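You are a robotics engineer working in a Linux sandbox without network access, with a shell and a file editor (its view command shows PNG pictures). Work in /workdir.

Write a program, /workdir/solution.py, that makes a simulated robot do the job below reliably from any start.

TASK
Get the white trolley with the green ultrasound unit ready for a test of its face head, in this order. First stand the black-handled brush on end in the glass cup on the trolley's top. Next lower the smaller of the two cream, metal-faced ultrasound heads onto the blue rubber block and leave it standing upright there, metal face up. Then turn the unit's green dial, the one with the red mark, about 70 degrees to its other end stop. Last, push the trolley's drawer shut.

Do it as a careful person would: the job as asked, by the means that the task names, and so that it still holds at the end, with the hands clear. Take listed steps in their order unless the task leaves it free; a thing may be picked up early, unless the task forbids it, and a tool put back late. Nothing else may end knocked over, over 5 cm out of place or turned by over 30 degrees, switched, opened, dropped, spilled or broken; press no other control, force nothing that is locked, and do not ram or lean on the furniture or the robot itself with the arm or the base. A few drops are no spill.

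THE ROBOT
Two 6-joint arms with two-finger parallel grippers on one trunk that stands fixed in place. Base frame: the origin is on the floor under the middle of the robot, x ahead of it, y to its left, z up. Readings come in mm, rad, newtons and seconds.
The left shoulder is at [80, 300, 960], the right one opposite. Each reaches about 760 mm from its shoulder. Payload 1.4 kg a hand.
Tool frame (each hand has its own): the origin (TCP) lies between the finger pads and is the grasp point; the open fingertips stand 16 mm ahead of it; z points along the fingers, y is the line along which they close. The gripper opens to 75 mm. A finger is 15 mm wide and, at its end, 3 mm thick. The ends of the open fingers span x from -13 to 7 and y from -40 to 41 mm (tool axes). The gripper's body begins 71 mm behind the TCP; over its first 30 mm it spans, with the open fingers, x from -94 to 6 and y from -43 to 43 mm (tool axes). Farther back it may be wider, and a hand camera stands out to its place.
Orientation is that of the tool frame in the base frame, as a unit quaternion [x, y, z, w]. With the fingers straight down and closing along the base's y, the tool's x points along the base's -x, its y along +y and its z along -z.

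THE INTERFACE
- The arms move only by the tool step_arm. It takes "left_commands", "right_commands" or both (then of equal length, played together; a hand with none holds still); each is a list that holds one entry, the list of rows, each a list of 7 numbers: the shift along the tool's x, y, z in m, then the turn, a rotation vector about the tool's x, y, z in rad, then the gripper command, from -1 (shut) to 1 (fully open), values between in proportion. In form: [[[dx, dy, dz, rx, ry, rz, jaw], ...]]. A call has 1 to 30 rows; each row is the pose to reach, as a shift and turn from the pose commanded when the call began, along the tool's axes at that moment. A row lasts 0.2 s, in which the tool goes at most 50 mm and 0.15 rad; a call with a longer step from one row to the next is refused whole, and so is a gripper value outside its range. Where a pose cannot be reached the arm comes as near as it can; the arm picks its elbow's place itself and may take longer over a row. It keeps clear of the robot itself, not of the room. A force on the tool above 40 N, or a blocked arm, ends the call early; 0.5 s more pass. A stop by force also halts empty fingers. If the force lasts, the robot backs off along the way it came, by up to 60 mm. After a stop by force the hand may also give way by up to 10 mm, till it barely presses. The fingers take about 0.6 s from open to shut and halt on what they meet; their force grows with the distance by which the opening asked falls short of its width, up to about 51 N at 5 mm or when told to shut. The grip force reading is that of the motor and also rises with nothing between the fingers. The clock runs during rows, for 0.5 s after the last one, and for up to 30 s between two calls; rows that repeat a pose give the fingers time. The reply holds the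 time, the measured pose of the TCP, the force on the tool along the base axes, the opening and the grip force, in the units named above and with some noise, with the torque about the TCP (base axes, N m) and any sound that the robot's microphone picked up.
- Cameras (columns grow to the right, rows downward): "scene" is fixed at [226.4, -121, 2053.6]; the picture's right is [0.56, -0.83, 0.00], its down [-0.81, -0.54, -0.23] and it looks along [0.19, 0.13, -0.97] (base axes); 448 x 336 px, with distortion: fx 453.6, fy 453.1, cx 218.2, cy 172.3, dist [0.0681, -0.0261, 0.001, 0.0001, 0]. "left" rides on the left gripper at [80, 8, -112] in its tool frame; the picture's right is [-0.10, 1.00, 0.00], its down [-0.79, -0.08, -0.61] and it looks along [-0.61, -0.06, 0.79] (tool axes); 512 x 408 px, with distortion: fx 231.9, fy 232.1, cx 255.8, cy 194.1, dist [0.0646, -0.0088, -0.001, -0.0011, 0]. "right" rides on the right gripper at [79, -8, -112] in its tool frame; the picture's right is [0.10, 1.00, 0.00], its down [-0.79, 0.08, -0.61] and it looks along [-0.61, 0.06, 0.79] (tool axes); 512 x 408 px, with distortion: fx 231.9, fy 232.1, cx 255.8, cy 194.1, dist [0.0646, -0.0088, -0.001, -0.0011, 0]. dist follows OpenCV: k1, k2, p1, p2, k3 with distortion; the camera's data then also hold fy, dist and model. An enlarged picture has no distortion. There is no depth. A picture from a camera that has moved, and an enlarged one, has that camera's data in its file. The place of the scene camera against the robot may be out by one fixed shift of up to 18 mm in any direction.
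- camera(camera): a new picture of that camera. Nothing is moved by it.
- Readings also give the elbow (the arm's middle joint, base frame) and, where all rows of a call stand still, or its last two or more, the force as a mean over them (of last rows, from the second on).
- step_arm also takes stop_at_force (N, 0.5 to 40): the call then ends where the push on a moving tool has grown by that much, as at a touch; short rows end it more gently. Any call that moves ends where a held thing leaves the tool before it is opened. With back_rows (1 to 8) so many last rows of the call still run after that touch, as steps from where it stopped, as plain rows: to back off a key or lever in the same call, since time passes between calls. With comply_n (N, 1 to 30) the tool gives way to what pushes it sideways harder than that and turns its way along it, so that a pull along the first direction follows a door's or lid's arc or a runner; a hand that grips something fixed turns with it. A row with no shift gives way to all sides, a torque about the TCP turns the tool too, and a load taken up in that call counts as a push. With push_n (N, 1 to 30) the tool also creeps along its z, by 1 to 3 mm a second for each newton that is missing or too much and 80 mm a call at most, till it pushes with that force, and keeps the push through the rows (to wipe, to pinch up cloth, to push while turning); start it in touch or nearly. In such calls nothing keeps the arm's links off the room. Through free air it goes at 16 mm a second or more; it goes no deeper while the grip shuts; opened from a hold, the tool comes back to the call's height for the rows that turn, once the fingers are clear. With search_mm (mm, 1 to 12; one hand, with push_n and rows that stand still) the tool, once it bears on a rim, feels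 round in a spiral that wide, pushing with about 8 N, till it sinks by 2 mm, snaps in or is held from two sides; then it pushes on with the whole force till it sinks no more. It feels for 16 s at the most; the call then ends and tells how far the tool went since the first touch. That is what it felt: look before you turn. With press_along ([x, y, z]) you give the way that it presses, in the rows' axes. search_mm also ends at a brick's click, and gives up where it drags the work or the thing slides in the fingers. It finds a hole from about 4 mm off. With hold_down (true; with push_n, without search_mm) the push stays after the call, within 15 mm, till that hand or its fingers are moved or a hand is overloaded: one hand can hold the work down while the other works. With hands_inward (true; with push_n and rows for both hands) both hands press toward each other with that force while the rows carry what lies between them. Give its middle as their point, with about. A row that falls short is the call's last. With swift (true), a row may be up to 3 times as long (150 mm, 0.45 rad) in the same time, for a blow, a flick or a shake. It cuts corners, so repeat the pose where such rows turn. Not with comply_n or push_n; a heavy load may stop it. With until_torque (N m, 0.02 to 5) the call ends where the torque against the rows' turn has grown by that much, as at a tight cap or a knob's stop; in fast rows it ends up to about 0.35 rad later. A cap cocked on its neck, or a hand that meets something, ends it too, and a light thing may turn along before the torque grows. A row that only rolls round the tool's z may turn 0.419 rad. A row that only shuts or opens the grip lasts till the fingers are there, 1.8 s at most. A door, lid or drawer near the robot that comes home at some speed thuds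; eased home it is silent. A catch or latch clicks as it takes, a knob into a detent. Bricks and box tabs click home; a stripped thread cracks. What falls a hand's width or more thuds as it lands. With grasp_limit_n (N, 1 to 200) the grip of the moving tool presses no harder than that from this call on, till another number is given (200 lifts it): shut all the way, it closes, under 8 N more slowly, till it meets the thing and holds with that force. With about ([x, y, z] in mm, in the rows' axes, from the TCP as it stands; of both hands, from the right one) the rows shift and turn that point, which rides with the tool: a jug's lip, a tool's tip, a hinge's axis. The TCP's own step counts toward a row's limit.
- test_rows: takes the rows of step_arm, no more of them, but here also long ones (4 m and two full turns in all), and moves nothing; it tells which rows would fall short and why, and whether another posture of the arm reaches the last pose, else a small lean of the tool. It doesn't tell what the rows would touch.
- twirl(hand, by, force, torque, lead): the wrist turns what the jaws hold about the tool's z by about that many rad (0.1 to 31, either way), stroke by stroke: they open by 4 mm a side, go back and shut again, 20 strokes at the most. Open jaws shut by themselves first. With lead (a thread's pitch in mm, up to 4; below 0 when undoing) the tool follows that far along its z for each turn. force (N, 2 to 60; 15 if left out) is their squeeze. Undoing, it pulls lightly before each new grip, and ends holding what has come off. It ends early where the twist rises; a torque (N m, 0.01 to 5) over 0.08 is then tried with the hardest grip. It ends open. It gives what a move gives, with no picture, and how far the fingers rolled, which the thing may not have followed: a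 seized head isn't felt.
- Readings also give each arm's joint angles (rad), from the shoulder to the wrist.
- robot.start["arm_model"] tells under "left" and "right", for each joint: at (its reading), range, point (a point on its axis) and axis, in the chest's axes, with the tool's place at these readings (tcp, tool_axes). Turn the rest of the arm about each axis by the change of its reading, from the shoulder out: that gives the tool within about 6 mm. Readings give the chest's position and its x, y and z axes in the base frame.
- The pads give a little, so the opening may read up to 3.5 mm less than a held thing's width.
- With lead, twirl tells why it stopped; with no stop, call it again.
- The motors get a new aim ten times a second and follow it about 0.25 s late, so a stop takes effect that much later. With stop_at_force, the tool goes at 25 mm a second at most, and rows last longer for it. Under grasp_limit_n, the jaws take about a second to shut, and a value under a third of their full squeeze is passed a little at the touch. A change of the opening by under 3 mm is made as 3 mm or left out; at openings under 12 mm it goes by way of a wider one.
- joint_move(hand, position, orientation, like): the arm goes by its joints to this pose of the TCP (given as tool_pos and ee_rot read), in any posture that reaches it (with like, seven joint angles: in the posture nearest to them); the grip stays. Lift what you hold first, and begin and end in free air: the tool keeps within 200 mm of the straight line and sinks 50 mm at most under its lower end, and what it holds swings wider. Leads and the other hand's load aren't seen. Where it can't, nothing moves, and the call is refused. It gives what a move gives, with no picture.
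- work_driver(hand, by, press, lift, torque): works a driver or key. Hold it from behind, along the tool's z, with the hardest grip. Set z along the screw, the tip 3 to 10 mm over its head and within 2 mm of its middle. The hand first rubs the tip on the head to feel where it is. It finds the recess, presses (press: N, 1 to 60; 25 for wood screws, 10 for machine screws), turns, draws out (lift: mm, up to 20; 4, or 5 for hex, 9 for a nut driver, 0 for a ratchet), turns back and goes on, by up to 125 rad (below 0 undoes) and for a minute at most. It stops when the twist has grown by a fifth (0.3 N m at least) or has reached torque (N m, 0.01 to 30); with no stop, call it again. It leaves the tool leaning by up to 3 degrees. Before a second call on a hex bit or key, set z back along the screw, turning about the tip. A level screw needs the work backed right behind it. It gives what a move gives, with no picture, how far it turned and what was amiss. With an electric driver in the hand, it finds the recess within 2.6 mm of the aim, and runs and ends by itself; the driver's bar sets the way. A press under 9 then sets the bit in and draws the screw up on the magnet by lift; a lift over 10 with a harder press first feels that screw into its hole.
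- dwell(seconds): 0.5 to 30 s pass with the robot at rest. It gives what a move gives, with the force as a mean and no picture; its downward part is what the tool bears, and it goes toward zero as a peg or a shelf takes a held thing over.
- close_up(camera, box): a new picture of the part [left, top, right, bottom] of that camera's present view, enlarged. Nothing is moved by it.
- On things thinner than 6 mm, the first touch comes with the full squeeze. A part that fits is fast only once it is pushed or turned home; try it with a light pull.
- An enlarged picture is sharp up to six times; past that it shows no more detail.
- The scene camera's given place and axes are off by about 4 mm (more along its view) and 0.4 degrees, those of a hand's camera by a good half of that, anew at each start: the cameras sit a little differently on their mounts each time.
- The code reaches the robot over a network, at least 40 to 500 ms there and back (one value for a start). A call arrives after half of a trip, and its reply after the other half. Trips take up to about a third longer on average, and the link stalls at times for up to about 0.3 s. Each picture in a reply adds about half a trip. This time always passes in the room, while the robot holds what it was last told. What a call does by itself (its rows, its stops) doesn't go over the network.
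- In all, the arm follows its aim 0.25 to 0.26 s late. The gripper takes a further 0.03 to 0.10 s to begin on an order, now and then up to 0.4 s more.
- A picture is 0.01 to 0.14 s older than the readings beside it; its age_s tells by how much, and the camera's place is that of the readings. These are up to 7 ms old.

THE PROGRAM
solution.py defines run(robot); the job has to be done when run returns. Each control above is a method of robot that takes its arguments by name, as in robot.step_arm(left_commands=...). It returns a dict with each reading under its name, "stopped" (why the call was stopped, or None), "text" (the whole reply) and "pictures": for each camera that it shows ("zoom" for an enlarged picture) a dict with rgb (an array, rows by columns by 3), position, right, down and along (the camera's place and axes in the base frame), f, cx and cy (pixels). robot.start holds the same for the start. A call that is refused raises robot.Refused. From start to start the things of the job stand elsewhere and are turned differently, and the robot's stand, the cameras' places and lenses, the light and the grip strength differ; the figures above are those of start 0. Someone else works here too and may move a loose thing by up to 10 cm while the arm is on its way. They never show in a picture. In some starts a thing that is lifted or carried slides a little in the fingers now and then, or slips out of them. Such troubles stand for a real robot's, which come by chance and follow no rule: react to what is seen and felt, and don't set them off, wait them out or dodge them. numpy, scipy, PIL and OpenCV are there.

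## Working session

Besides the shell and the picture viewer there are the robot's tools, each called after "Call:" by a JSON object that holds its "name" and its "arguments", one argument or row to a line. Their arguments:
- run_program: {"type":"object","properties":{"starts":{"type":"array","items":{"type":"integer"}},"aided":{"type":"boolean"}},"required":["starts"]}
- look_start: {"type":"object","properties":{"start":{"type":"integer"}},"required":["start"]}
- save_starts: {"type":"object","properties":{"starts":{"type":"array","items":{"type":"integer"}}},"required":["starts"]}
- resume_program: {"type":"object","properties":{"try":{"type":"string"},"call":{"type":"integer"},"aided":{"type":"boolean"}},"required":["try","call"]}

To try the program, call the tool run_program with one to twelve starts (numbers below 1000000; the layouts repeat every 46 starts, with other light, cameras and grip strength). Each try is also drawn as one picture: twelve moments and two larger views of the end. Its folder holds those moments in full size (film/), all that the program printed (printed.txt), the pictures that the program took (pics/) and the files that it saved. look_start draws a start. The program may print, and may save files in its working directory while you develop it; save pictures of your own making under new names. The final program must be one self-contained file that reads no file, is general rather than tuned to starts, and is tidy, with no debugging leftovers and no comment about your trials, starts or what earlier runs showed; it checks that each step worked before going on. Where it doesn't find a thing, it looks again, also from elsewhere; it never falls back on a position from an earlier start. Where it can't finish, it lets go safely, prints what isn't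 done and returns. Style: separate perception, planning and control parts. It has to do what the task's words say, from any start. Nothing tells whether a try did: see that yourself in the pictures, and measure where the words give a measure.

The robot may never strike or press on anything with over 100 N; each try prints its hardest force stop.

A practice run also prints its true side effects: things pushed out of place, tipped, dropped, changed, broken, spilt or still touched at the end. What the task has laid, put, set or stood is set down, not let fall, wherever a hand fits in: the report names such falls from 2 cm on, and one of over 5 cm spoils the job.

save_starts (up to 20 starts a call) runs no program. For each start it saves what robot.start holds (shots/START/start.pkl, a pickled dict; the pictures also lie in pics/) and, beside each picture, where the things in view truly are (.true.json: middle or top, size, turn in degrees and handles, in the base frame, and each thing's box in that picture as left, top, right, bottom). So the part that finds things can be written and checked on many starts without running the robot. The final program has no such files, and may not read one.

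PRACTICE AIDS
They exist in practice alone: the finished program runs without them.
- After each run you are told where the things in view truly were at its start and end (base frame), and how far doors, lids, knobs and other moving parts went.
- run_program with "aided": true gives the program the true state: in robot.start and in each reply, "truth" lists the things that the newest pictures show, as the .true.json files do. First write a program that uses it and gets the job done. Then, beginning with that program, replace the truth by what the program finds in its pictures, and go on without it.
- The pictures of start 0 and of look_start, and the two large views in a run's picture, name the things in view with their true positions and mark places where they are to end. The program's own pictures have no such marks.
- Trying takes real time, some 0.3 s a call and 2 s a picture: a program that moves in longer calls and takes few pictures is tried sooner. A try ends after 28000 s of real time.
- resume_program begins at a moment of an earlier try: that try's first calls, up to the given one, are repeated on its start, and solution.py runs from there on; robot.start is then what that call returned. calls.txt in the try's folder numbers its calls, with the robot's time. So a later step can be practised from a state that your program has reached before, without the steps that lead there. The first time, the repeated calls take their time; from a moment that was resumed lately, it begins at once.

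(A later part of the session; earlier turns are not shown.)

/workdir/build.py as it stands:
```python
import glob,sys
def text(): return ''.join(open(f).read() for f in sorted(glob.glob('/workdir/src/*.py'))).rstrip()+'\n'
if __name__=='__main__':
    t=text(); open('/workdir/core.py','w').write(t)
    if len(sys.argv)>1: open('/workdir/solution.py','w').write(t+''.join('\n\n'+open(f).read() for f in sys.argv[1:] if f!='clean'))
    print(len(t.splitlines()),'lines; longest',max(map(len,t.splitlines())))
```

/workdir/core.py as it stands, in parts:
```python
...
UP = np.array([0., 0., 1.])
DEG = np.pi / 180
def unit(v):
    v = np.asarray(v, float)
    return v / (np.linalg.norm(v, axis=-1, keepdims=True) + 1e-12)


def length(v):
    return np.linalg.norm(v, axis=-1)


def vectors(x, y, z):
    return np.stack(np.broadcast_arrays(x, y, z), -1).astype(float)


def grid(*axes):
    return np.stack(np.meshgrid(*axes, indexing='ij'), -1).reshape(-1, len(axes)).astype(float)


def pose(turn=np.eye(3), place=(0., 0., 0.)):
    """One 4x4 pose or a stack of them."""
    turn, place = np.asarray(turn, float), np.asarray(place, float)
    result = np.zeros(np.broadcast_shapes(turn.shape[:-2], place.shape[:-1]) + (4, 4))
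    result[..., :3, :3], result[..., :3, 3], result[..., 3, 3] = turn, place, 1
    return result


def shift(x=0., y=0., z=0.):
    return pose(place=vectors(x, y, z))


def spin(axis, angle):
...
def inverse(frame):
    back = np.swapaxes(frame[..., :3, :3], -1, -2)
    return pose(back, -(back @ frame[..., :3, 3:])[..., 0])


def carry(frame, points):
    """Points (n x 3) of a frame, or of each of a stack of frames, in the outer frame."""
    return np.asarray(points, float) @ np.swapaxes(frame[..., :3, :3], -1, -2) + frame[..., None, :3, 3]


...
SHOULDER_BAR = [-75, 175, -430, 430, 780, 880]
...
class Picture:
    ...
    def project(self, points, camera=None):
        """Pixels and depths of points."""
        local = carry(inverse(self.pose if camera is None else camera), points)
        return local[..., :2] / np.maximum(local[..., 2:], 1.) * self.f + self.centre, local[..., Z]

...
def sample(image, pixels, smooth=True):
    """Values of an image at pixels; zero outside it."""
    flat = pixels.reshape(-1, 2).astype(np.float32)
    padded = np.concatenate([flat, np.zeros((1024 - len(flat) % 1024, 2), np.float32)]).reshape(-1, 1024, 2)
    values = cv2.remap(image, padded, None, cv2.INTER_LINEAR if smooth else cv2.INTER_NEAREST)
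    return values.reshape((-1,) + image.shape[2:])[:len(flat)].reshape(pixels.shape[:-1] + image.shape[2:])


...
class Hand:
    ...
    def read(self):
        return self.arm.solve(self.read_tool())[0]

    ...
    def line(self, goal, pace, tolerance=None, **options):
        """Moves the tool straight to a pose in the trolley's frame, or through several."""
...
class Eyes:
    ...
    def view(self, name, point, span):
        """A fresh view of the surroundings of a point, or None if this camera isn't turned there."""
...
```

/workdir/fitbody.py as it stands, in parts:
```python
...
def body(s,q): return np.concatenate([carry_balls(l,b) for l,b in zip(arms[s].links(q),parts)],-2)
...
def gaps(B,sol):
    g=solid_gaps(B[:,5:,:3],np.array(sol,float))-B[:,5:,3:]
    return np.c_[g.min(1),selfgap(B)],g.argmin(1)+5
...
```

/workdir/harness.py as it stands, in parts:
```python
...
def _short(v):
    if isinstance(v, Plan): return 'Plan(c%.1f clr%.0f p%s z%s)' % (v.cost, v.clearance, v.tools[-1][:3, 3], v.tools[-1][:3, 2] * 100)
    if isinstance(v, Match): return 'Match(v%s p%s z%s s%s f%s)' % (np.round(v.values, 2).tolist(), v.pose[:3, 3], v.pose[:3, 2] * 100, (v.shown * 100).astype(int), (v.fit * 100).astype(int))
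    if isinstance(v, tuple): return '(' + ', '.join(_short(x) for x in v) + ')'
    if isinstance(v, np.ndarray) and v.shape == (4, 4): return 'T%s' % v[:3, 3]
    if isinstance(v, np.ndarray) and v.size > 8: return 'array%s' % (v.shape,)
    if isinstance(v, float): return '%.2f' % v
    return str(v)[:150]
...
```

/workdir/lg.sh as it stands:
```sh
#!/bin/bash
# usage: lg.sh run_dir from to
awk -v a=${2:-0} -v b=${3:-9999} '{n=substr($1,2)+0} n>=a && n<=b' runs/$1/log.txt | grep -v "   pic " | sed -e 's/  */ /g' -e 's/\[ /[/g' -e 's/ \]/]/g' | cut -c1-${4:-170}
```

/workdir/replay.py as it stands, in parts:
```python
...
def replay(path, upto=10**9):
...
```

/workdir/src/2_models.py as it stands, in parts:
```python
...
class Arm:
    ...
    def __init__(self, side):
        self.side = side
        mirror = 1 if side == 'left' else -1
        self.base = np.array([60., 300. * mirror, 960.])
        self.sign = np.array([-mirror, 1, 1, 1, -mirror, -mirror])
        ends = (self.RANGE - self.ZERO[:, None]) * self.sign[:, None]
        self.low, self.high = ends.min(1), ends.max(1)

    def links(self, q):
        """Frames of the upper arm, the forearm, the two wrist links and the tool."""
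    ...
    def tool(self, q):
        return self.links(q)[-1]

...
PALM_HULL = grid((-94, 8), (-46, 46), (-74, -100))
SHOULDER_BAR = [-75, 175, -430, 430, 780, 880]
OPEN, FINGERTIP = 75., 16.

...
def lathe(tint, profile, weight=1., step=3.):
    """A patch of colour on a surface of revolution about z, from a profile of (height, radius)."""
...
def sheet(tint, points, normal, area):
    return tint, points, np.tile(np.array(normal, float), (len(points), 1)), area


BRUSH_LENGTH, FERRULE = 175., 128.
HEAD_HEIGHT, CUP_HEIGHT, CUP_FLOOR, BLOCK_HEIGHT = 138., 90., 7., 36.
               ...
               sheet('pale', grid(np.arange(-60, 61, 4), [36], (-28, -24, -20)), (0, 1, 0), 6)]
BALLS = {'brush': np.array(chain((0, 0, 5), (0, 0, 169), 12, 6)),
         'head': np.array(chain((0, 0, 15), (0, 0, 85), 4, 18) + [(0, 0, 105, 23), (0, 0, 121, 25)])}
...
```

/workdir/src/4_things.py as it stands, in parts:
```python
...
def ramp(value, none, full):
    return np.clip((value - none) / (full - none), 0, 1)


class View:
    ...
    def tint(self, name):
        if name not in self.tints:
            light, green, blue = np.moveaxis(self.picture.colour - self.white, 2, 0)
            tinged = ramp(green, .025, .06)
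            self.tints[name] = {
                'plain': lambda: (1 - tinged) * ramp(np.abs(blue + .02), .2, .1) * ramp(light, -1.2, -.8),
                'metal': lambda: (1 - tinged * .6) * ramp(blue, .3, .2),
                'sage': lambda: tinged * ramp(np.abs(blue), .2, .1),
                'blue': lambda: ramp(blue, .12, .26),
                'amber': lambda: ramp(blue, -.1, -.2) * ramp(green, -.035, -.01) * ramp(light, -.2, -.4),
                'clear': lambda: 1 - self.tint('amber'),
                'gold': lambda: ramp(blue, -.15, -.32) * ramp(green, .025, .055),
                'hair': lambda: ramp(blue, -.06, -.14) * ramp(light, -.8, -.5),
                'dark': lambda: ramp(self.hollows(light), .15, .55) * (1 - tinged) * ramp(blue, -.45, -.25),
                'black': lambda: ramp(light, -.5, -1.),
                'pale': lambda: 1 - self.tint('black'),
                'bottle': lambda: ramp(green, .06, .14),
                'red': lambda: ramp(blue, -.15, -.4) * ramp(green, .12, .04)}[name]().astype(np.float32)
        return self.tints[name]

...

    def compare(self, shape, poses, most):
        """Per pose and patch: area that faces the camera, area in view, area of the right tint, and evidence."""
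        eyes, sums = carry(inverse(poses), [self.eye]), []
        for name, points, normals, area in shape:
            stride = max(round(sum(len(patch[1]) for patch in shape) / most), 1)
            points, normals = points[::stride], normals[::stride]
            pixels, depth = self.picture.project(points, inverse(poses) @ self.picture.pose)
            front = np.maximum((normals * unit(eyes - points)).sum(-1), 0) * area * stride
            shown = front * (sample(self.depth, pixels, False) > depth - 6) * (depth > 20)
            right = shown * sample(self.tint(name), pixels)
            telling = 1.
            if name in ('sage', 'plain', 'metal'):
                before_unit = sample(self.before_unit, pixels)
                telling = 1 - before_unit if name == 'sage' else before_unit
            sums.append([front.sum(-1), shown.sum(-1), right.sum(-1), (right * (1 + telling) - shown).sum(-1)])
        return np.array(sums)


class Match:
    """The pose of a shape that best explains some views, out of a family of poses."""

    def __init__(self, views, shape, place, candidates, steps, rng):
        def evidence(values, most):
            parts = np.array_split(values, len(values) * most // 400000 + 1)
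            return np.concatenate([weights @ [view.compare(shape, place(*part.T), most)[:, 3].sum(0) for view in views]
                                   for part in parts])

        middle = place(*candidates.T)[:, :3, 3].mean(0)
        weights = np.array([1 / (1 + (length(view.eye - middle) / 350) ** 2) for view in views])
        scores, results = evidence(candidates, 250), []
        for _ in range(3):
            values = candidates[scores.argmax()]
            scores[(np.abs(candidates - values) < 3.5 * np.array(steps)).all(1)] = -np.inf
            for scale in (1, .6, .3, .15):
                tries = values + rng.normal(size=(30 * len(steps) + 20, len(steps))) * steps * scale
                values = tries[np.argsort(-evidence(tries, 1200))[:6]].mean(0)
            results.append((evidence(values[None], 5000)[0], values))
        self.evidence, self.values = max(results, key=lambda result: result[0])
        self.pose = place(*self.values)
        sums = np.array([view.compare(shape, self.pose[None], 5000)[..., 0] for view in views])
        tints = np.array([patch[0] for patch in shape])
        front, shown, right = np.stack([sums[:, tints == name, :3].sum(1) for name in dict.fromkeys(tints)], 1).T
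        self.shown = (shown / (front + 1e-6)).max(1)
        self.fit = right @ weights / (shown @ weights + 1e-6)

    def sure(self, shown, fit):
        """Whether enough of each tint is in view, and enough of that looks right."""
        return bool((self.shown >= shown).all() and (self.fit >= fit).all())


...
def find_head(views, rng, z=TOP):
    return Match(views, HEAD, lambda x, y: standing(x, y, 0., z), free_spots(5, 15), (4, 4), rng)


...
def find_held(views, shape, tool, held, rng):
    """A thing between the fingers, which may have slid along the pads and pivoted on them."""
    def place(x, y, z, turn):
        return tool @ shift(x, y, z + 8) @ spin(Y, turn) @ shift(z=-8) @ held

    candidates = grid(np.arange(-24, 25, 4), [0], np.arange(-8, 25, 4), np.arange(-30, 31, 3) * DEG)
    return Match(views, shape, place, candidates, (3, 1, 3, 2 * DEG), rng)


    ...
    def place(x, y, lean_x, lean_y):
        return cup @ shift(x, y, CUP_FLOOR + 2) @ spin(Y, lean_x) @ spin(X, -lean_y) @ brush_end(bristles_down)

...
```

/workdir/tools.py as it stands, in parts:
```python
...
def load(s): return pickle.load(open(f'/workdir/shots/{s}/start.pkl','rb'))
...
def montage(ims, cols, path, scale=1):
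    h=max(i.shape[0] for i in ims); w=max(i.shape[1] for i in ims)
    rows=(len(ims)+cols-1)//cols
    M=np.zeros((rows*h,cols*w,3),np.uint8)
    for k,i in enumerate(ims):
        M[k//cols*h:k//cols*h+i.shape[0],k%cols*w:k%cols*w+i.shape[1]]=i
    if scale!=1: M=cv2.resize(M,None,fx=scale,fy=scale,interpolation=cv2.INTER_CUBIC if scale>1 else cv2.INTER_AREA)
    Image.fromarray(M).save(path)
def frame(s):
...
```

View /workdir/view.png

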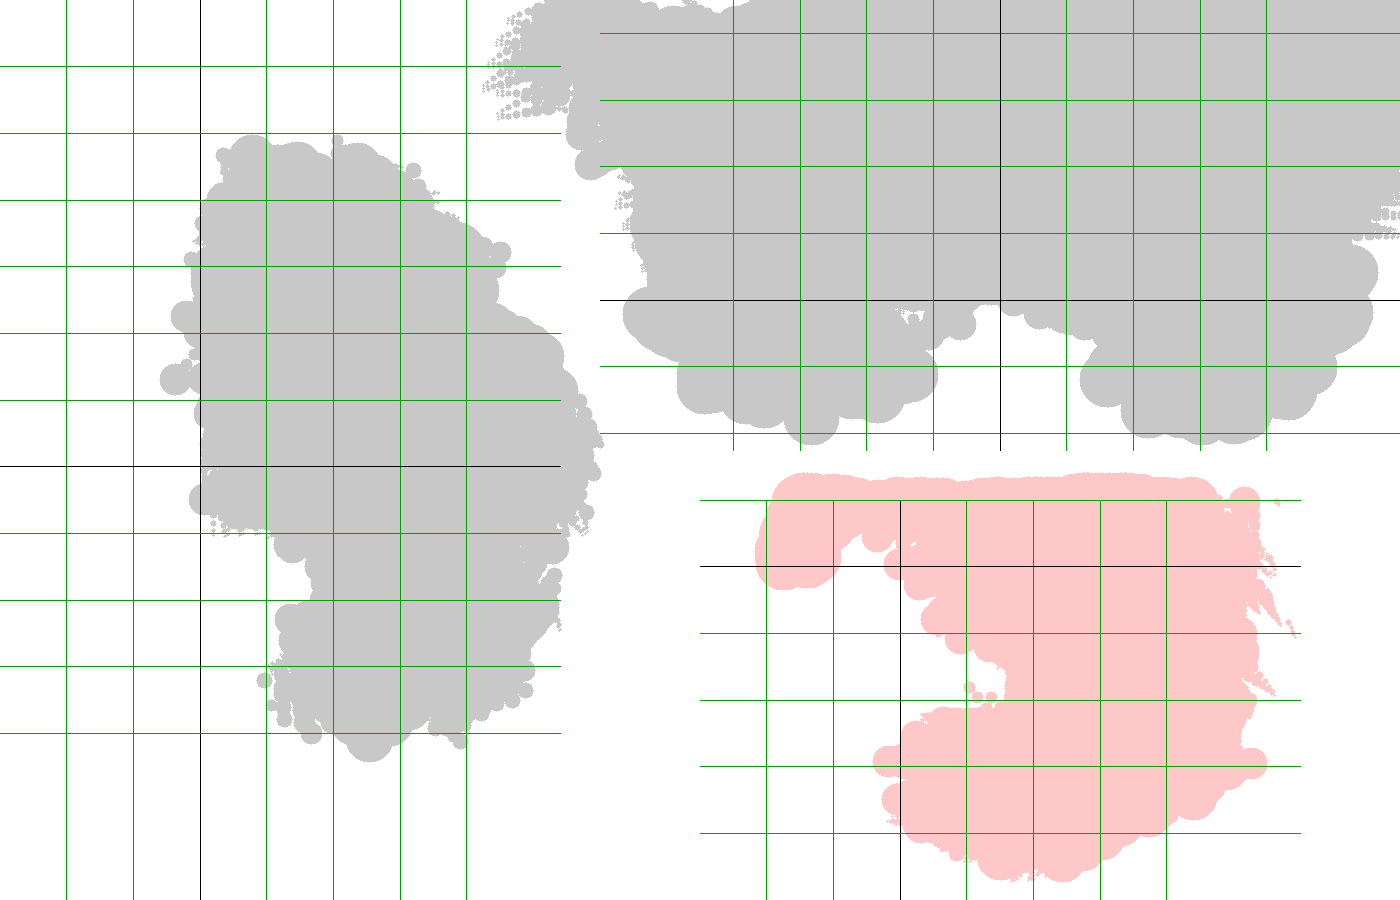

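```bash
cd /workdir && ./lg.sh 009_start0 17 48 175 | grep -v align; python - <<'E'
from tools import *
P=np.array([load(s)['pictures']['scene']['position'] for s in range(46)]); print(P.min(0),P.max(0),P[2])
from fitbody import *
for s,q in (('right',[99,-14,108,52,156,-85]),('right',[85,0,47,53,97,-34]),('right',[56,-14,143,46,155,35]),('right',[76,30,125,87,138,105])):
    a=arms[s]; q=(np.radians(q)-a.ZERO)*a.sign; B=body(s,q)[None]
    g,w=gaps(B,[SHOULDER_BAR+[0],[0,0,0,0,0,2000,40],[60,60,300,300,860,1000,50],[60,60,-300,-300,860,1000,50]]); print(g,w,B[0,w[0,1]],idx)
E
```

```text
[17] travel right at [96.3 -115. 986.9] miss [2.1 -1.3 0.6] [0.4 -0. 0.1] w75.0 F[-2.1 0.8 -0.6] dq [0.4 -0.2 -0.2 0.2 0.4 0.5] 7.9s
[18] find_head Match(v[-188.87, 13.0] p[-188.9 13. 765.] z[0. 0. 100.] s[99 99 99] f[95 84 94]) 
[18] find_head Match(v[-188.86, 12.98] p[-188.9 13. 765.] z[0. 0. 100.] s[99 99 99] f[95 84 94]) 
[18] find_block Match(v[-228.58, 93.56, -0.01] p[-228.6 93.6 765.] z[0. 0. 100.] s[90] f[91]) 
[18] find_cup Match(v[-238.99, 203.22] p[-239. 203.2 765.] z[0. 0. 100.] s[99 82] f[91 97]) 
[18] find_lying_brush Match(v[60.89, 18.98, 3.2] p[188.6 27.1 770.] z[-99.8 -6.3 0.] s[99 99 99] f[96 85 96]) 
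[21] find_lying_brush Match(v[60.54, 18.89, 3.2] p[188.3 26.6 770.] z[-99.8 -6.1 0.] s[99 99 99] f[96 91 99]) 
[21] plan_brush (left, False, Plan(c2.1 clr18 p[69.7 16. 782.6] z[63. 23.7 -74.]), Plan(c3.0 clr17 p[-264.1 144.2 928.6] z[14.5 76.6 -62.6])) 
[21] plan_view Plan(c20.5 clr33 p[-352.1 -155.8 1019.7] z[29.7 89.1 -34.3]) 
[23] travel right at [-256.1 -184.7 1158.] miss [96. -28.9 138.3] [3.4 12.3 -8.9] w75.0 F[-0.3 -0.9 0.5] dq [6. -22.2 -12.3 -32.8 1.9 -11.3] 15.3s
[24] grip (28.0,) left at [-12.4 -31. 857.3] w27.9 F[-3.2 4.2 1.3] 2.3s
[25] travel left at [47.1 5.5 849.5] miss [1.1 -1.7 1.6] [0.3 -0.3 -0.2] w27.9 F[-7.2 4.5 -0.3] dq [-0.2 -0.1 -0.1 -0.3 0. 0.1] 6.6s
[26] find_lying_brush Match(v[61.96, 17.66, 3.21] p[189.6 26.7 770.] z[-99.7 -7.1 0.] s[99 99 99] f[95 88 99]) 
[28] settle left at [66.6 13. 799.6] miss [1.5 0.4 0.2] [-0.1 -0.1 -0.] w27.9 F[-3.7 3.2 2.2] trim [-0. 0.9 -1.2 0.3 0. 0.] 
[28] line left at [66.6 13. 799.6] miss [1.5 0.4 0.2] [-0.1 -0.1 -0.] w27.9 F[-3.7 3.2 2.2] 5.0s
[29] find_lying_brush Match(v[61.04, 18.59, 3.21] p[188.7 27.3 770.] z[-99.8 -6.8 0.] s[99 99 99] f[87 85 99]) 
[30] line left at [75.5 15.5 786.2] miss [5.3 -0.3 7.6] [0.1 -1. -0.1] w27.9 F[-4.1 2.7 1.9] 3.5s
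[31] TRUE mask brush ((100, 21, 772), 184, 16)
[31] grip (0, 30) left at [77. 16.3 783.3] w8.4 F[-5.9 3.9 0.9] 3.3s
[32] TRUE mask brush ((71, 13, 824), 184, 16)
[32] line left at [46.8 7.5 838.] miss [0.1 0.7 -10.] [-0.3 0.8 -0.2] w8.4 F[5.4 -5.1 -0.8] 5.7s
[32] PRINT stand the brush in the cup: there is no way for the left arm
[32] PRINT stand the brush in the cup: there is no way for the left arm
[32] PRINT stand the brush in the cup: there is no way for the left arm
[33] TRUE mask brush ((-112, 91, 1204), 180, 84)
[34] TRUE mask brush ((-262, 199, 976), 189, 92)
[34] travel left at [-266.6 188.9 999.9] miss [-0.8 -1.2 -1.1] [0.1 -0. 0.] w8.4 F[-0.5 -0.5 1.8] dq [-0.2 -0.1 0.5 0.3 -0.2 -0.2] 45.0s
[38] find_cup Match(v[-240.07, 202.38] p[-240.1 202.4 765.] z[0. 0. 100.] s[99 82] f[82 96]) 
[38] find_held Match(v[2.95, -0.8, -1.38, -0.01] p[-241.3 201.5 886.6] z[-22.5 1.1 97.4] s[65 99 99] f[73 75 98]) 
[39] TRUE mask brush ((-252, 199, 862), 190, 92)
[39] settle left at [-256.1 187.9 886.9] miss [-1.1 -0.6 -1.2] [-0.3 0. -0.3] w8.4 F[0.8 1.2 1.5] trim [0. 0. 0. 0. 0. 0.] 
[39] line left at [-256.1 187.9 886.9] miss [-1.1 -0.6 -1.2] [-0.3 0. -0.3] w8.4 F[0.8 1.2 1.5] 10.4s
[40] TRUE mask brush ((-259, 201, 854), 186, 90)
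[40] grip (28.0,) left at [-256.5 188. 886.9] w28.2 F[-0.2 0.6 1.7] 2.9s
[41] TRUE mask brush ((-260, 193, 854), 203, 95)
[41] line left at [-265. 141.5 923.4] miss [0. -0.1 -0.6] [-0.2 -0. -0.] w28.2 F[1.6 0.5 -2.4] 4.0s
[44] find_standing_brush Match(v[7.45, -1.06, -0.32, -0.1] p[-232.6 201.3 774.] z[-30.9 -9.5 94.6] s[99 99 99] f[84 73 99]) 
[47] find_head Match(v[-188.02, 14.28] p[-188. 14.3 765.] z[0. 0. 100.] s[97 90 99] f[89 80 92]) 
[47] plan_head (left, Plan(c0.1 clr18 p[-191.7 12.2 879.1] z[49.7 28.7 -81.9]), Plan(c0.1 clr18 p[-274.2 81.3 976.6] z[55.4 14.8 -81.9])) 
[47] plan_view Plan(c7.4 clr69 p[-284.5 -191. 1030.4] z[13.8 79.3 -59.4]) 
[48] travel right at [-196.1 -229.8 1154.7] miss [88.4 -38.8 124.2] [4. 13.2 -8.8] w75.0 F[-0.4 -0.2 0.5] dq [19.9 13.6 -19. -22.4 14.6 -0.5] 9.1s
[ -912.6 -2151.3  1335.8] [1025.    22.3 2208.3] [ 166.6  -54.  1682.2]
[[214. -63. 259. 174.  29.]] [[73 17 54  5]] [  13.   -5. 1236.   37.] [ 0  5 13 18 22 77]
[[302.   1. 366. 182.  78.]] [[ 5 38 60  5]] [  54.   19. 1421.   17.] [ 0  5 13 18 22 77]
[[ 34. 141. 329.  17.  53.]] [[22 16 17 22]] [ 192. -105. 1041.   37.] [ 0  5 13 18 22 77]
[[-35.  54. 222.  74.  66.]] [[22 17 12 50]] [127. -31. 901.  37.] [ 0  5 13 18 22 77]
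```

```bash
cd /workdir && python - <<'E'
from tools import *
P=np.array([load(s)['pictures']['scene']['position'] for s in range(46)]).round().astype(int)
print([(s,p.tolist()) for s,p in enumerate(P) if p[2]<1750 or abs(p[1])>300])
E
cat t4.py | head -60
```

```text
[(2, [167, -54, 1682]), (3, [-416, -872, 1925]), (4, [296, -180, 1692]), (5, [-606, -1290, 2117]), (6, [287, 22, 1708]), (7, [373, -182, 1692]), (8, [320, -148, 1702]), (9, [332, -155, 1695]), (10, [363, -213, 1682]), (11, [-913, -1049, 2118]), (12, [152, 22, 1674]), (13, [256, -163, 1693]), (14, [409, -108, 1717]), (15, [864, -494, 1460]), (16, [1025, -459, 1883]), (17, [313, -240, 1657]), (18, [79, -607, 1336]), (19, [777, -648, 1881]), (20, [284, -82, 1728]), (21, [488, -410, 2003]), (22, [-610, -1289, 2102]), (23, [198, -175, 1653]), (24, [556, -610, 1464]), (25, [144, -38, 1670]), (26, [-374, -2151, 2208]), (27, [214, -98, 1680]), (28, [204, -119, 1682]), (29, [-262, -665, 1536]), (30, [321, -70, 1706]), (31, [229, -86, 1708]), (32, [298, -373, 2041]), (33, [303, -215, 1659]), (34, [178, -74, 1678]), (35, [260, -257, 1663]), (36, [114, -10, 1664]), (38, [-485, -1011, 1703]), (39, [350, -131, 1688]), (41, [-708, -1302, 2018]), (42, [364, -108, 1703]), (43, [190, -61, 1687]), (44, [86, -931, 1549]), (45, [188, -3, 1690])]
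from tools import *; from core import *
import time,sys
np.set_printoptions(precision=2,suppress=True,linewidth=220)
def hulls(T,w): return [carry(T,PALM_HULL)]+[carry(T,(np.array(FINGER_HULL)+(0,w/2,0))*(1,k,1)) for k in(-1,1)]
fits=pickle.load(open('fits.pkl','rb')); rng=np.random.default_rng(0)
for (s,i),(side,p,C,M,ok) in fits.items():
    if not ok or i%3: continue
    pic=Picture(p); F=frame(s); t=truth(s); pic.conceal(M,np.zeros((0,4)),hulls(np.eye(4),75))
    t0=time.time(); v=View(pic,C); line='%d %s %d %.2f'%(s,side[0],i,time.time()-t0)
    for n,f in (('face ultrasound head',find_head),('stick cup',find_cup),('test block',find_block),('mask brush',find_lying_brush),('d',find_dial),('w',find_drawer)):
        t0=time.time(); m=f([v],rng)
        if n=='d': e=[m.values[2]/DEG]
        elif n=='w': e=m.values
        else:
            c=(m.pose@shift(z=87.5))[:3,3] if n=='mask brush' else m.pose[:3,3]; e=(c-loc(F,t[n]['centre']))[:2]
        fm=lambda a:','.join('%d'%(x*100) for x in a)
        line+=' | %s %s s%s f%s'%(n[0],','.join('%.0f'%x for x in e),fm(m.shown),fm(m.fit))+(' %.1fs'%(time.time()-t0) if i==0 else '')
    print(line)
```

```bash
cd /workdir && cat > t7.py <<'E'
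from replay import *
ims=[]
for k,name,v,eyes in replay('runs/009_start0',60):
    if k in(51,60):
        c=(-190,10) if k==51 else (-231,93); z0=765 if k==51 else 818
        # rectify the plane through the head's axis that faces the camera
        d=unit(np.r_[v.eye[:2]-c,0]); side=np.cross(UP,d); g=grid(np.arange(150,-12,-.2),np.arange(-40,40,.2))
        P=np.r_[c,z0]+g[:,:1]*UP+g[:,1:]*side; px=v.picture.project(P)[0].reshape(-1,400,2).astype(np.float32)
        im=cv2.remap(v.picture.rgb,px,None,cv2.INTER_CUBIC)
        for z in range(0,141,10): cv2.line(im,(0,int((150-z)*5)),(12 if z%50 else 30,int((150-z)*5)),(255,0,0))
        for z,r in [(0,9),(4,14),(14,16.5),(75,15.5),(108,23.7),(118,24),(119,25),(130,25),(131,21),(138,21)]:
            for s in(-1,1): cv2.circle(im,(int(200+s*r*5),int((150-z)*5)),2,(255,0,255),-1)
        ims.append(im); print(v.eye-np.r_[c,z0])
montage(ims,2,'view.png')
E
python t7.py
```

```text
[-160.35783867  -82.30911183  230.1469688 ]
[-129.87711954  -26.34788437  160.6278534 ]
```

View /workdir/view.png

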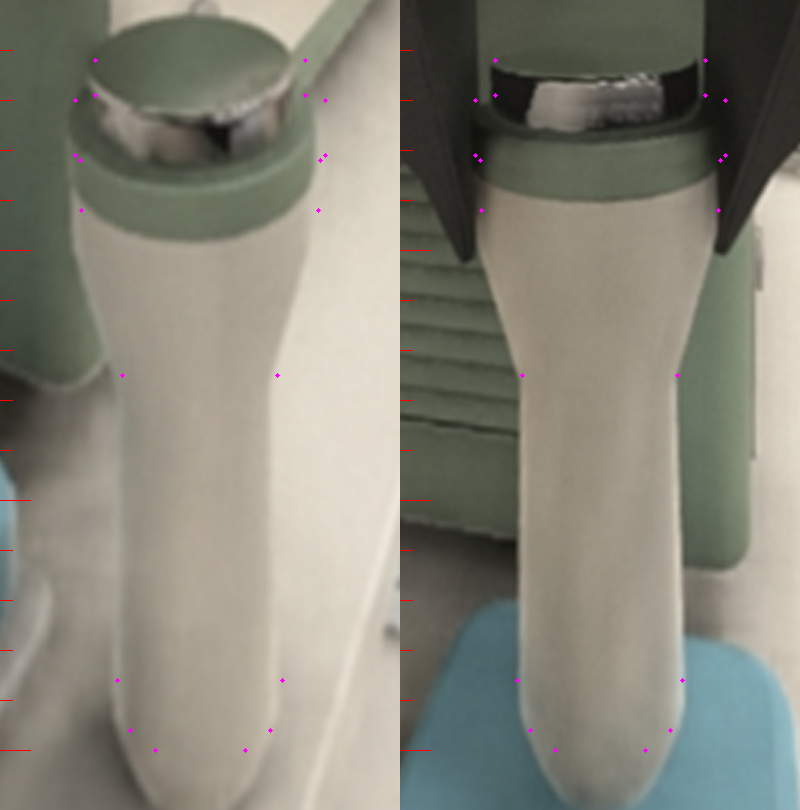

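```bash
cd /workdir && cat > ed.py <<'E'
def sub(path, a, b, every=False):
    path='/workdir/src/'+path if path[0].isdigit() else path
    t=open(path).read(); assert a in t, (path,a); assert every or t.count(a)==1,('several',a); open(path,'w').write(t.replace(a,b))
def between(path, a, b, new):
    path='/workdir/src/'+path if path[0].isdigit() else path
    t=open(path).read(); assert t.count(a)==1,(a,t.count(a)); i=t.index(a); j=t.index(b,i+1) if b else len(t); open(path,'w').write(t[:i]+new+t[j:])
E
python - <<'E'
from ed import *
m='2_models.py'
sub(m,"SHOULDER_BAR = [-75, 175, -430, 430, 780, 880]\n","""TRUNK = [[-75, 165, -430, 430, 780, 880, 0], [-100, 50, -60, 60, 0, 2500, 30], [60, 60, 300, 300, 860, 1000, 62],
         [60, 60, -300, -300, 860, 1000, 62], [-3000, 3000, -3000, 3000, 1500, 3000, 0]]
""")
sub(m,"        self.low, self.high = ends.min(1), ends.max(1)\n","        self.low, self.high = ends.min(1), ends.max(1)\n        self.rest = np.array([22. * mirror, -8, 98, 80, 0, 45 * mirror]) * DEG\n")
between(m,"BRUSH_LENGTH, FERRULE =","BALLS = {'brush'",'''class Outline:
    """The edges that a body of revolution shows: its two sides, and rims given as (height, radius, upward lean)."""

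    def __init__(self, profile, rims):
        heights, radii = np.array(profile, float).T
        self.z = np.arange(heights[0] + 1.5, heights[-1], 3)
        self.radius = np.interp(self.z, heights, radii)
        self.flare = np.interp(self.z + .5, heights, radii) - np.interp(self.z - .5, heights, radii)
        angle = np.arange(24) * np.pi / 12
        outward = vectors(np.cos(angle), np.sin(angle), 0)
        self.rim = np.concatenate([outward * radius + z * UP for z, radius, _ in rims])
        self.rim_normal = np.concatenate([outward + lean * UP for _, _, lean in rims])

    def seen_from(self, eyes):
        """Points, tangents and the length of edge that each stands for, for eyes (n x 1 x 3) in the body's frame."""
        cosine = (self.radius + self.flare * (eyes[..., Z] - self.z)) / (length(eyes[..., :2]) + 1e-6)
        parts = []
        for side in (-1, 1):
            angle = np.arctan2(eyes[..., Y], eyes[..., X]) + side * np.arccos(np.clip(cosine, -1, 1))
            outward = vectors(np.cos(angle), np.sin(angle), 0)
            points = outward * self.radius[:, None] + self.z[:, None] * UP
            parts.append((points, outward * self.flare[:, None] + UP,
                          3 * (np.abs(cosine) < 1) * length(unit(eyes - points)[..., :2])))
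        rim = np.broadcast_to(self.rim, (len(eyes),) + self.rim.shape)
        front = (self.rim_normal * (eyes - rim)).sum(-1) > 0
        parts.append((rim, unit(np.cross(UP, rim)), front * length(rim[..., :2]) * np.pi / 12))
        return [np.concatenate(part, 1) for part in zip(*parts)]


Shape = namedtuple('Shape', 'patches outline', defaults=[None])
BRUSH_LENGTH, FERRULE = 175., 128.
HEAD_HEIGHT, CUP_HEIGHT, CUP_FLOOR, BLOCK_HEIGHT = 138., 90., 7., 36.
BRUSH = Shape([lathe('dark', [(1, 3.6), (115, 5)], 1, 2), lathe('gold', [(117, 5.2), (140, 5.2)], 4, 2),
               lathe('hair', [(144, 4), (172, 4)], 1, 2)],
              Outline([(0, 3.6), (115, 5), (140, 5.2)], [(0, 3, -1), (116, 5.2, 0), (140.5, 5.2, 0)]))
HEAD = Shape([lathe('plain', [(4, 13.5), (12, 16.3), (75, 15.4), (106, 23.7), (118, 24)], 0.5, 4),
              lathe('sage', [(119, 25), (130, 25), (130, 22)], 4, 2.5)],
             Outline([(0, 9.5), (4, 13.5), (12, 16.3), (75, 15.4), (106, 23.7), (118, 24.2), (120, 25), (130, 25)],
                     [(0, 9.5, -0.6), (119, 24.7, 0), (130, 24.7, 0.5), (138, 20.5, 3)]))
CUP = Shape([lathe('amber', [(2, 29), (90, 31.5), (90, 0)], 1, 4), lathe('clear', [(0, 39), (5, 35)], 3, 4)])
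BLOCK_TOP = grid(*[np.arange(-40, 41, 4)] * 2, [BLOCK_HEIGHT])
BLOCK_SIDE = grid([42], np.arange(-36, 37, 4), np.arange(14, 33, 4))
BLOCK = Shape([sheet('blue', BLOCK_TOP[length(BLOCK_TOP[:, :2]) < 52], UP, 16)] + [
    sheet('blue', carry(spin(Z, a), BLOCK_SIDE), (np.cos(a), np.sin(a), 0), 16) for a in np.arange(4) * np.pi / 2])
DIAL_KNOB = Shape([lathe('bottle', [(-18, 11.5), (0, 10.5), (0, 9)], 1, 1.5),
                   sheet('red', grid((-0.8, 0, 0.8), np.arange(2.5, 9, 0.5), [0]), UP, 4)])
DRAWER_KNOB = Shape([lathe('black', [(-7, 14.5), (-2, 14), (0, 10), (0, 0)], 1, 2),
                     sheet('pale', grid(np.r_[-60:-33:4, 36:61:4], np.arange(-20, 21, 4), [-17]), UP, 4),
                     sheet('pale', grid(np.arange(-60, 61, 4), [36], (-28, -24, -20)), (0, 1, 0), 6)])
''')
t='4_things.py'
sub(t,"                'metal': lambda: (1 - tinged * .6) * ramp(blue, .3, .2),\n","")
sub(t,"def compare(self, shape, poses, most):","def compare(self, patches, poses, most):")
sub(t,"        for name, points, normals, area in shape:\n            stride = max(round(sum(len(patch[1]) for patch in shape) / most), 1)","        for name, points, normals, area in patches:\n            stride = max(round(sum(len(patch[1]) for patch in patches) / most), 1)")
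sub(t,"if name in ('sage', 'plain', 'metal'):","if name in ('sage', 'plain'):")
sub(t,"""        return np.array(sums)

""","""        return np.array(sums)

    def trace(self, outline, poses):
        \"\"\"Per pose: the length of the outline in view, and how much of it has an edge of the picture along it.\"\"\"
        points, tangents, lengths = outline.seen_from(carry(inverse(poses), [self.eye]))
        cameras = inverse(poses) @ self.picture.pose
        pixels, depth = self.picture.project(points, cameras)
        across = unit(self.picture.project(points + tangents, cameras)[0] - pixels)[..., ::-1] * (1, -1)
        for side in (-3.5, 3.5):
            lengths = lengths * (sample(self.depth, pixels + side * across, False) > depth - 8) * (depth > 20)
        sharp = 0
        for gap in (1, 3):
            step = sample(self.picture.colour, pixels + gap * across) - sample(self.picture.colour, pixels - gap * across)
            step = length(step * np.float32([1, 3, 1.5]))
            sharp = sharp + step / (step + 0.12) / 2
        return np.array([lengths.sum(-1), (lengths * sharp).sum(-1)])

    def evidence(self, shape, poses, most):
        total = self.compare(shape.patches, poses, most)[:, 3].sum(0)
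        return total + np.array([-9, 30]) @ self.trace(shape.outline, poses) if shape.outline else total

""")
between(t,"    def __init__(self, views, shape, place, candidates, steps, rng):","    def sure(",'''    def __init__(self, views, shape, place, candidates, steps, rng, reluctance=0.):
        def evidence(values, most):
            parts = np.array_split(values, len(values) * (most + 400) // 400000 + 1)
            found = [weights @ [view.evidence(shape, place(*part.T), most) for view in views] for part in parts]
            return np.concatenate(found) - reluctance * length(values / steps)

        middle = place(*candidates.T)[:, :3, 3].mean(0)
        weights = np.array([1 / (1 + (length(view.eye - middle) / 350) ** 2) for view in views])
        scores, results = evidence(candidates, 250), []
        for _ in range(3):
            values = candidates[scores.argmax()]
            scores[(np.abs(candidates - values) < 3.5 * np.array(steps)).all(1)] = -np.inf
            for scale in (1, .6, .4, .25, .15):
                tries = values + rng.normal(size=(40 * len(steps) + 10, len(steps))) * steps * scale
                values = tries[np.argsort(-evidence(tries, 1200))[:6]].mean(0)
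            results.append((evidence(values[None], 5000)[0], values))
        self.values = max(results, key=lambda result: result[0])[1]
        self.pose = place(*self.values)
        sums = np.array([view.compare(shape.patches, self.pose[None], 5000)[..., 0] for view in views])
        tints = np.array([patch[0] for patch in shape.patches])
        front, shown, right = np.stack([sums[:, tints == name, :3].sum(1) for name in dict.fromkeys(tints)], 1).T
        self.shown = (shown / (front + 1e-6)).max(1)
        self.fit = right @ weights / (shown @ weights + 1e-6)
        if shape.outline:
            shown, sharp = np.array([view.trace(shape.outline, self.pose[None])[:, 0] for view in views]).T
            self.shown = np.r_[self.shown, shown.max() / 400]
            self.fit = np.r_[self.fit, sharp @ weights / (shown @ weights + 1e-6)]

''')
sub(t,'''"""Whether enough of each tint is in view, and enough of that looks right."""''','''"""Whether enough of each tint and of the outline is in view, and enough of that looks right."""''')
sub(t,"    return Match(views, shape, place, candidates, (3, 1, 3, 2 * DEG), rng)","    return Match(views, shape, place, candidates, (3, 1, 3, 2 * DEG), rng, 40)")
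E
python build.py && cat > t8.py <<'E'
from replay import *
import time
np.set_printoptions(precision=1,suppress=True,linewidth=200)
def show(m): return '%s z%s s%s f%s'%(m.pose[:3,3],m.pose[:3,2]*57.3,(m.shown*100).astype(int),(m.fit*100).astype(int))
rng=np.random.default_rng(0)
for run,upto in (('runs/009_start0',68),('runs/009_start2',62)):
  for k,name,v,eyes in replay(run,upto):
    if run[-1]=='0' and k==60:
        h=eyes.hands['left']; T=h.tool()
        for d in (np.eye(4),shift(6,0,-8),shift(-5,0,5)@spin(Y,.15),spin(Y,-.25)):
            t0=time.time(); m=find_held([v],HEAD,T,d@inverse(T)@shift(-231,93,818),rng); print('held',show(m),'%.1fs'%(time.time()-t0))
    elif run[-1]=='0' and k>54: pass
    else:
        t0=time.time(); m=find_head([v],rng); print(k,name,show(m),'%.1fs'%(time.time()-t0))
E
python t8.py
```

```text
1649 lines; longest 122
4 scene [-191.2   12.5  765. ] z[ 0.   0.  57.3] s[99 99 98] f[83 40 68] 0.5s
7 left [-189.4   12.1  765. ] z[ 0.   0.  57.3] s[ 99  99 106] f[99 78 63] 0.5s
9 left [-189.4   11.9  765. ] z[ 0.   0.  57.3] s[ 99  99 118] f[99 93 58] 0.5s
11 left [-197.3   23.1  765. ] z[ 0.   0.  57.3] s[ 2 25 18] f[99 97 70] 0.6s
14 right [-178.5    0.6  765. ] z[ 0.   0.  57.3] s[91 76 89] f[92 73 67] 0.5s
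16 right [-188.9   13.6  765. ] z[ 0.   0.  57.3] s[ 99  99 125] f[99 85 69] 0.5s
18 right [-187.6    6.   765. ] z[ 0.   0.  57.3] s[24  0 19] f[95  0 51] 0.5s
19 left [-194.    17.3  765. ] z[ 0.   0.  57.3] s[ 0 12 10] f[99 94 72] 0.6s
20 right [-64.   48.3 765. ] z[ 0.   0.  57.3] s[31 10 33] f[83  0 49] 0.5s
21 scene [-48.6  -9.9 765. ] z[ 0.   0.  57.3] s[ 0 27 19] f[ 0  2 70] 0.5s
26 left [140.5  40.4 765. ] z[ 0.   0.  57.3] s[44  1 41] f[97  0 40] 0.5s
29 left [ 76.5  30.1 765. ] z[ 0.   0.  57.3] s[26  0 31] f[91  0 48] 0.5s
35 left [-259.1  229.8  765. ] z[ 0.   0.  57.3] s[ 1 40 37] f[99  0 72] 0.5s
36 right [-187.3   15.8  765. ] z[ 0.   0.  57.3] s[37 79 88] f[93 78 57] 0.5s
37 right [-188.6   13.4  765. ] z[ 0.   0.  57.3] s[42 87 91] f[98 84 62] 0.5s
38 scene [-190.9   11.2  765. ] z[ 0.   0.  57.3] s[ 3 60 58] f[36 53 71] 0.5s
42 left [-197.5  370.7  765. ] z[ 0.   0.  57.3] s[80  0 38] f[71  0 57] 0.5s
43 right [-188.8   13.2  765. ] z[ 0.   0.  57.3] s[ 4 86 70] f[87 84 63] 0.5s
44 scene [-221.6  245.6  765. ] z[ 0.   0.  57.3] s[ 99  99 113] f[75 16 54] 0.5s
45 left [-250.8  235.3  765. ] z[ 0.   0.  57.3] s[ 99  99 106] f[36  0 58] 0.5s
46 right [-188.7   13.6  765. ] z[ 0.   0.  57.3] s[43 89 91] f[97 84 62] 0.5s
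47 scene [-191.5   11.   765. ] z[ 0.   0.  57.3] s[97 63 57] f[85 81 70] 0.5s
51 left [-190.4   11.8  765. ] z[ 0.   0.  57.3] s[ 99  99 120] f[99 96 59] 0.5s
53 left [-189.7   11.7  765. ] z[ 0.   0.  57.3] s[ 99  99 120] f[99 96 60] 0.5s
held [-230.9   93.3  817.8] z[ 0.2  0.1 57.3] s[96 71 70] f[97 93 74] 0.7s
held [-231.3   93.2  817.6] z[ 0.6  0.1 57.3] s[96 72 70] f[96 92 74] 0.7s
held [-231.1   93.1  815.1] z[ 3.   0.8 57.2] s[97 76 74] f[96 92 72] 0.7s
held [-230.8   93.1  815.6] z[ 2.3  0.6 57.3] s[96 74 74] f[96 92 73] 0.7s
4 scene [-190.4   11.4  765. ] z[ 0.   0.  57.3] s[99 99 99] f[90 58 71] 0.5s
7 left [-189.8   12.2  765. ] z[ 0.   0.  57.3] s[ 92  99 103] f[99 70 63] 0.5s
9 left [-190.9   12.   765. ] z[ 0.   0.  57.3] s[ 99  99 124] f[99 96 60] 0.5s
11 left [-200.6   27.5  765. ] z[ 0.   0.  57.3] s[0 9 9] f[68 79 63] 0.5s
14 right [-189.7   13.1  765. ] z[ 0.   0.  57.3] s[ 99  93 115] f[99 85 69] 0.5s
16 right [-188.9   16.4  765. ] z[ 0.   0.  57.3] s[ 99  99 124] f[99 92 70] 0.5s
18 right [-193.2   12.5  765. ] z[ 0.   0.  57.3] s[76  8 56] f[98 82 62] 0.5s
19 left [-201.1   28.2  765. ] z[ 0.   0.  57.3] s[0 9 9] f[99 80 64] 0.5s
20 right [-190.     9.6  765. ] z[ 0.   0.  57.3] s[45  0 21] f[98  0 71] 0.5s
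21 scene [-190.6    9.3  765. ] z[ 0.   0.  57.3] s[ 0 18 17] f[ 0 95 65] 0.5s
25 right [277.7  33.9 765. ] z[ 0.   0.  57.3] s[10  0 10] f[61  0 50] 0.5s
27 right [230.2  -2.  765. ] z[ 0.   0.  57.3] s[4 0 7] f[ 0  0 66] 0.5s
33 left [-192.7   11.8  765. ] z[ 0.   0.  57.3] s[ 99  85 105] f[98 84 69] 0.5s
34 right [-178.8  232.8  765. ] z[ 0.   0.  57.3] s[ 0 12 28] f[ 0 37 50] 0.5s
35 scene [-261.5   48.4  765. ] z[ 0.   0.  57.3] s[77 51 52] f[86  0 72] 0.5s
37 left [-193.2   12.   765. ] z[ 0.   0.  57.3] s[99 79 99] f[99 87 67] 0.5s
38 right [-177.2  228.8  765. ] z[ 0.   0.  57.3] s[ 0 15 30] f[ 0 20 56] 0.5s
39 scene [-279.5   76.4  765. ] z[ 0.   0.  57.3] s[46 51 51] f[43  0 69] 0.6s
43 left [-192.5   11.1  765. ] z[ 0.   0.  57.3] s[78 15 31] f[99 99 60] 0.6s
44 right [-196.3  106.8  765. ] z[ 0.   0.  57.3] s[52 78 49] f[18 97 47] 0.6s
45 scene [-190.4   10.   765. ] z[ 0.   0.  57.3] s[27 99 87] f[51 73 69] 0.5s
46 left [-194.3   12.3  765. ] z[ 0.   0.  57.3] s[78 14 31] f[99 86 62] 0.5s
47 scene [-190.4   10.2  765. ] z[ 0.   0.  57.3] s[46 99 89] f[68 73 70] 0.5s
52 left [-190.5   12.2  765. ] z[ 0.   0.  57.3] s[99 99 85] f[51 46 73] 0.6s
53 left [-190.8   11.8  765. ] z[ 0.   0.  57.3] s[99 99 85] f[37 59 74] 0.6s
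54 right [-191.9   10.8  765. ] z[ 0.   0.  57.3] s[ 99  99 127] f[98 81 71] 0.5s
55 scene [-190.3   10.3  765. ] z[ 0.   0.  57.3] s[87 50 48] f[94 90 77] 0.5s
60 left [-190.8   12.   765. ] z[ 0.   0.  57.3] s[99 99 85] f[47 49 71] 0.5s
61 left [-190.8   11.6  765. ] z[ 0.   0.  57.3] s[99 99 85] f[37 60 72] 0.5s
62 scene [-190.4   10.3  765. ] z[ 0.   0.  57.3] s[87 50 46] f[94 89 78] 0.5s
```

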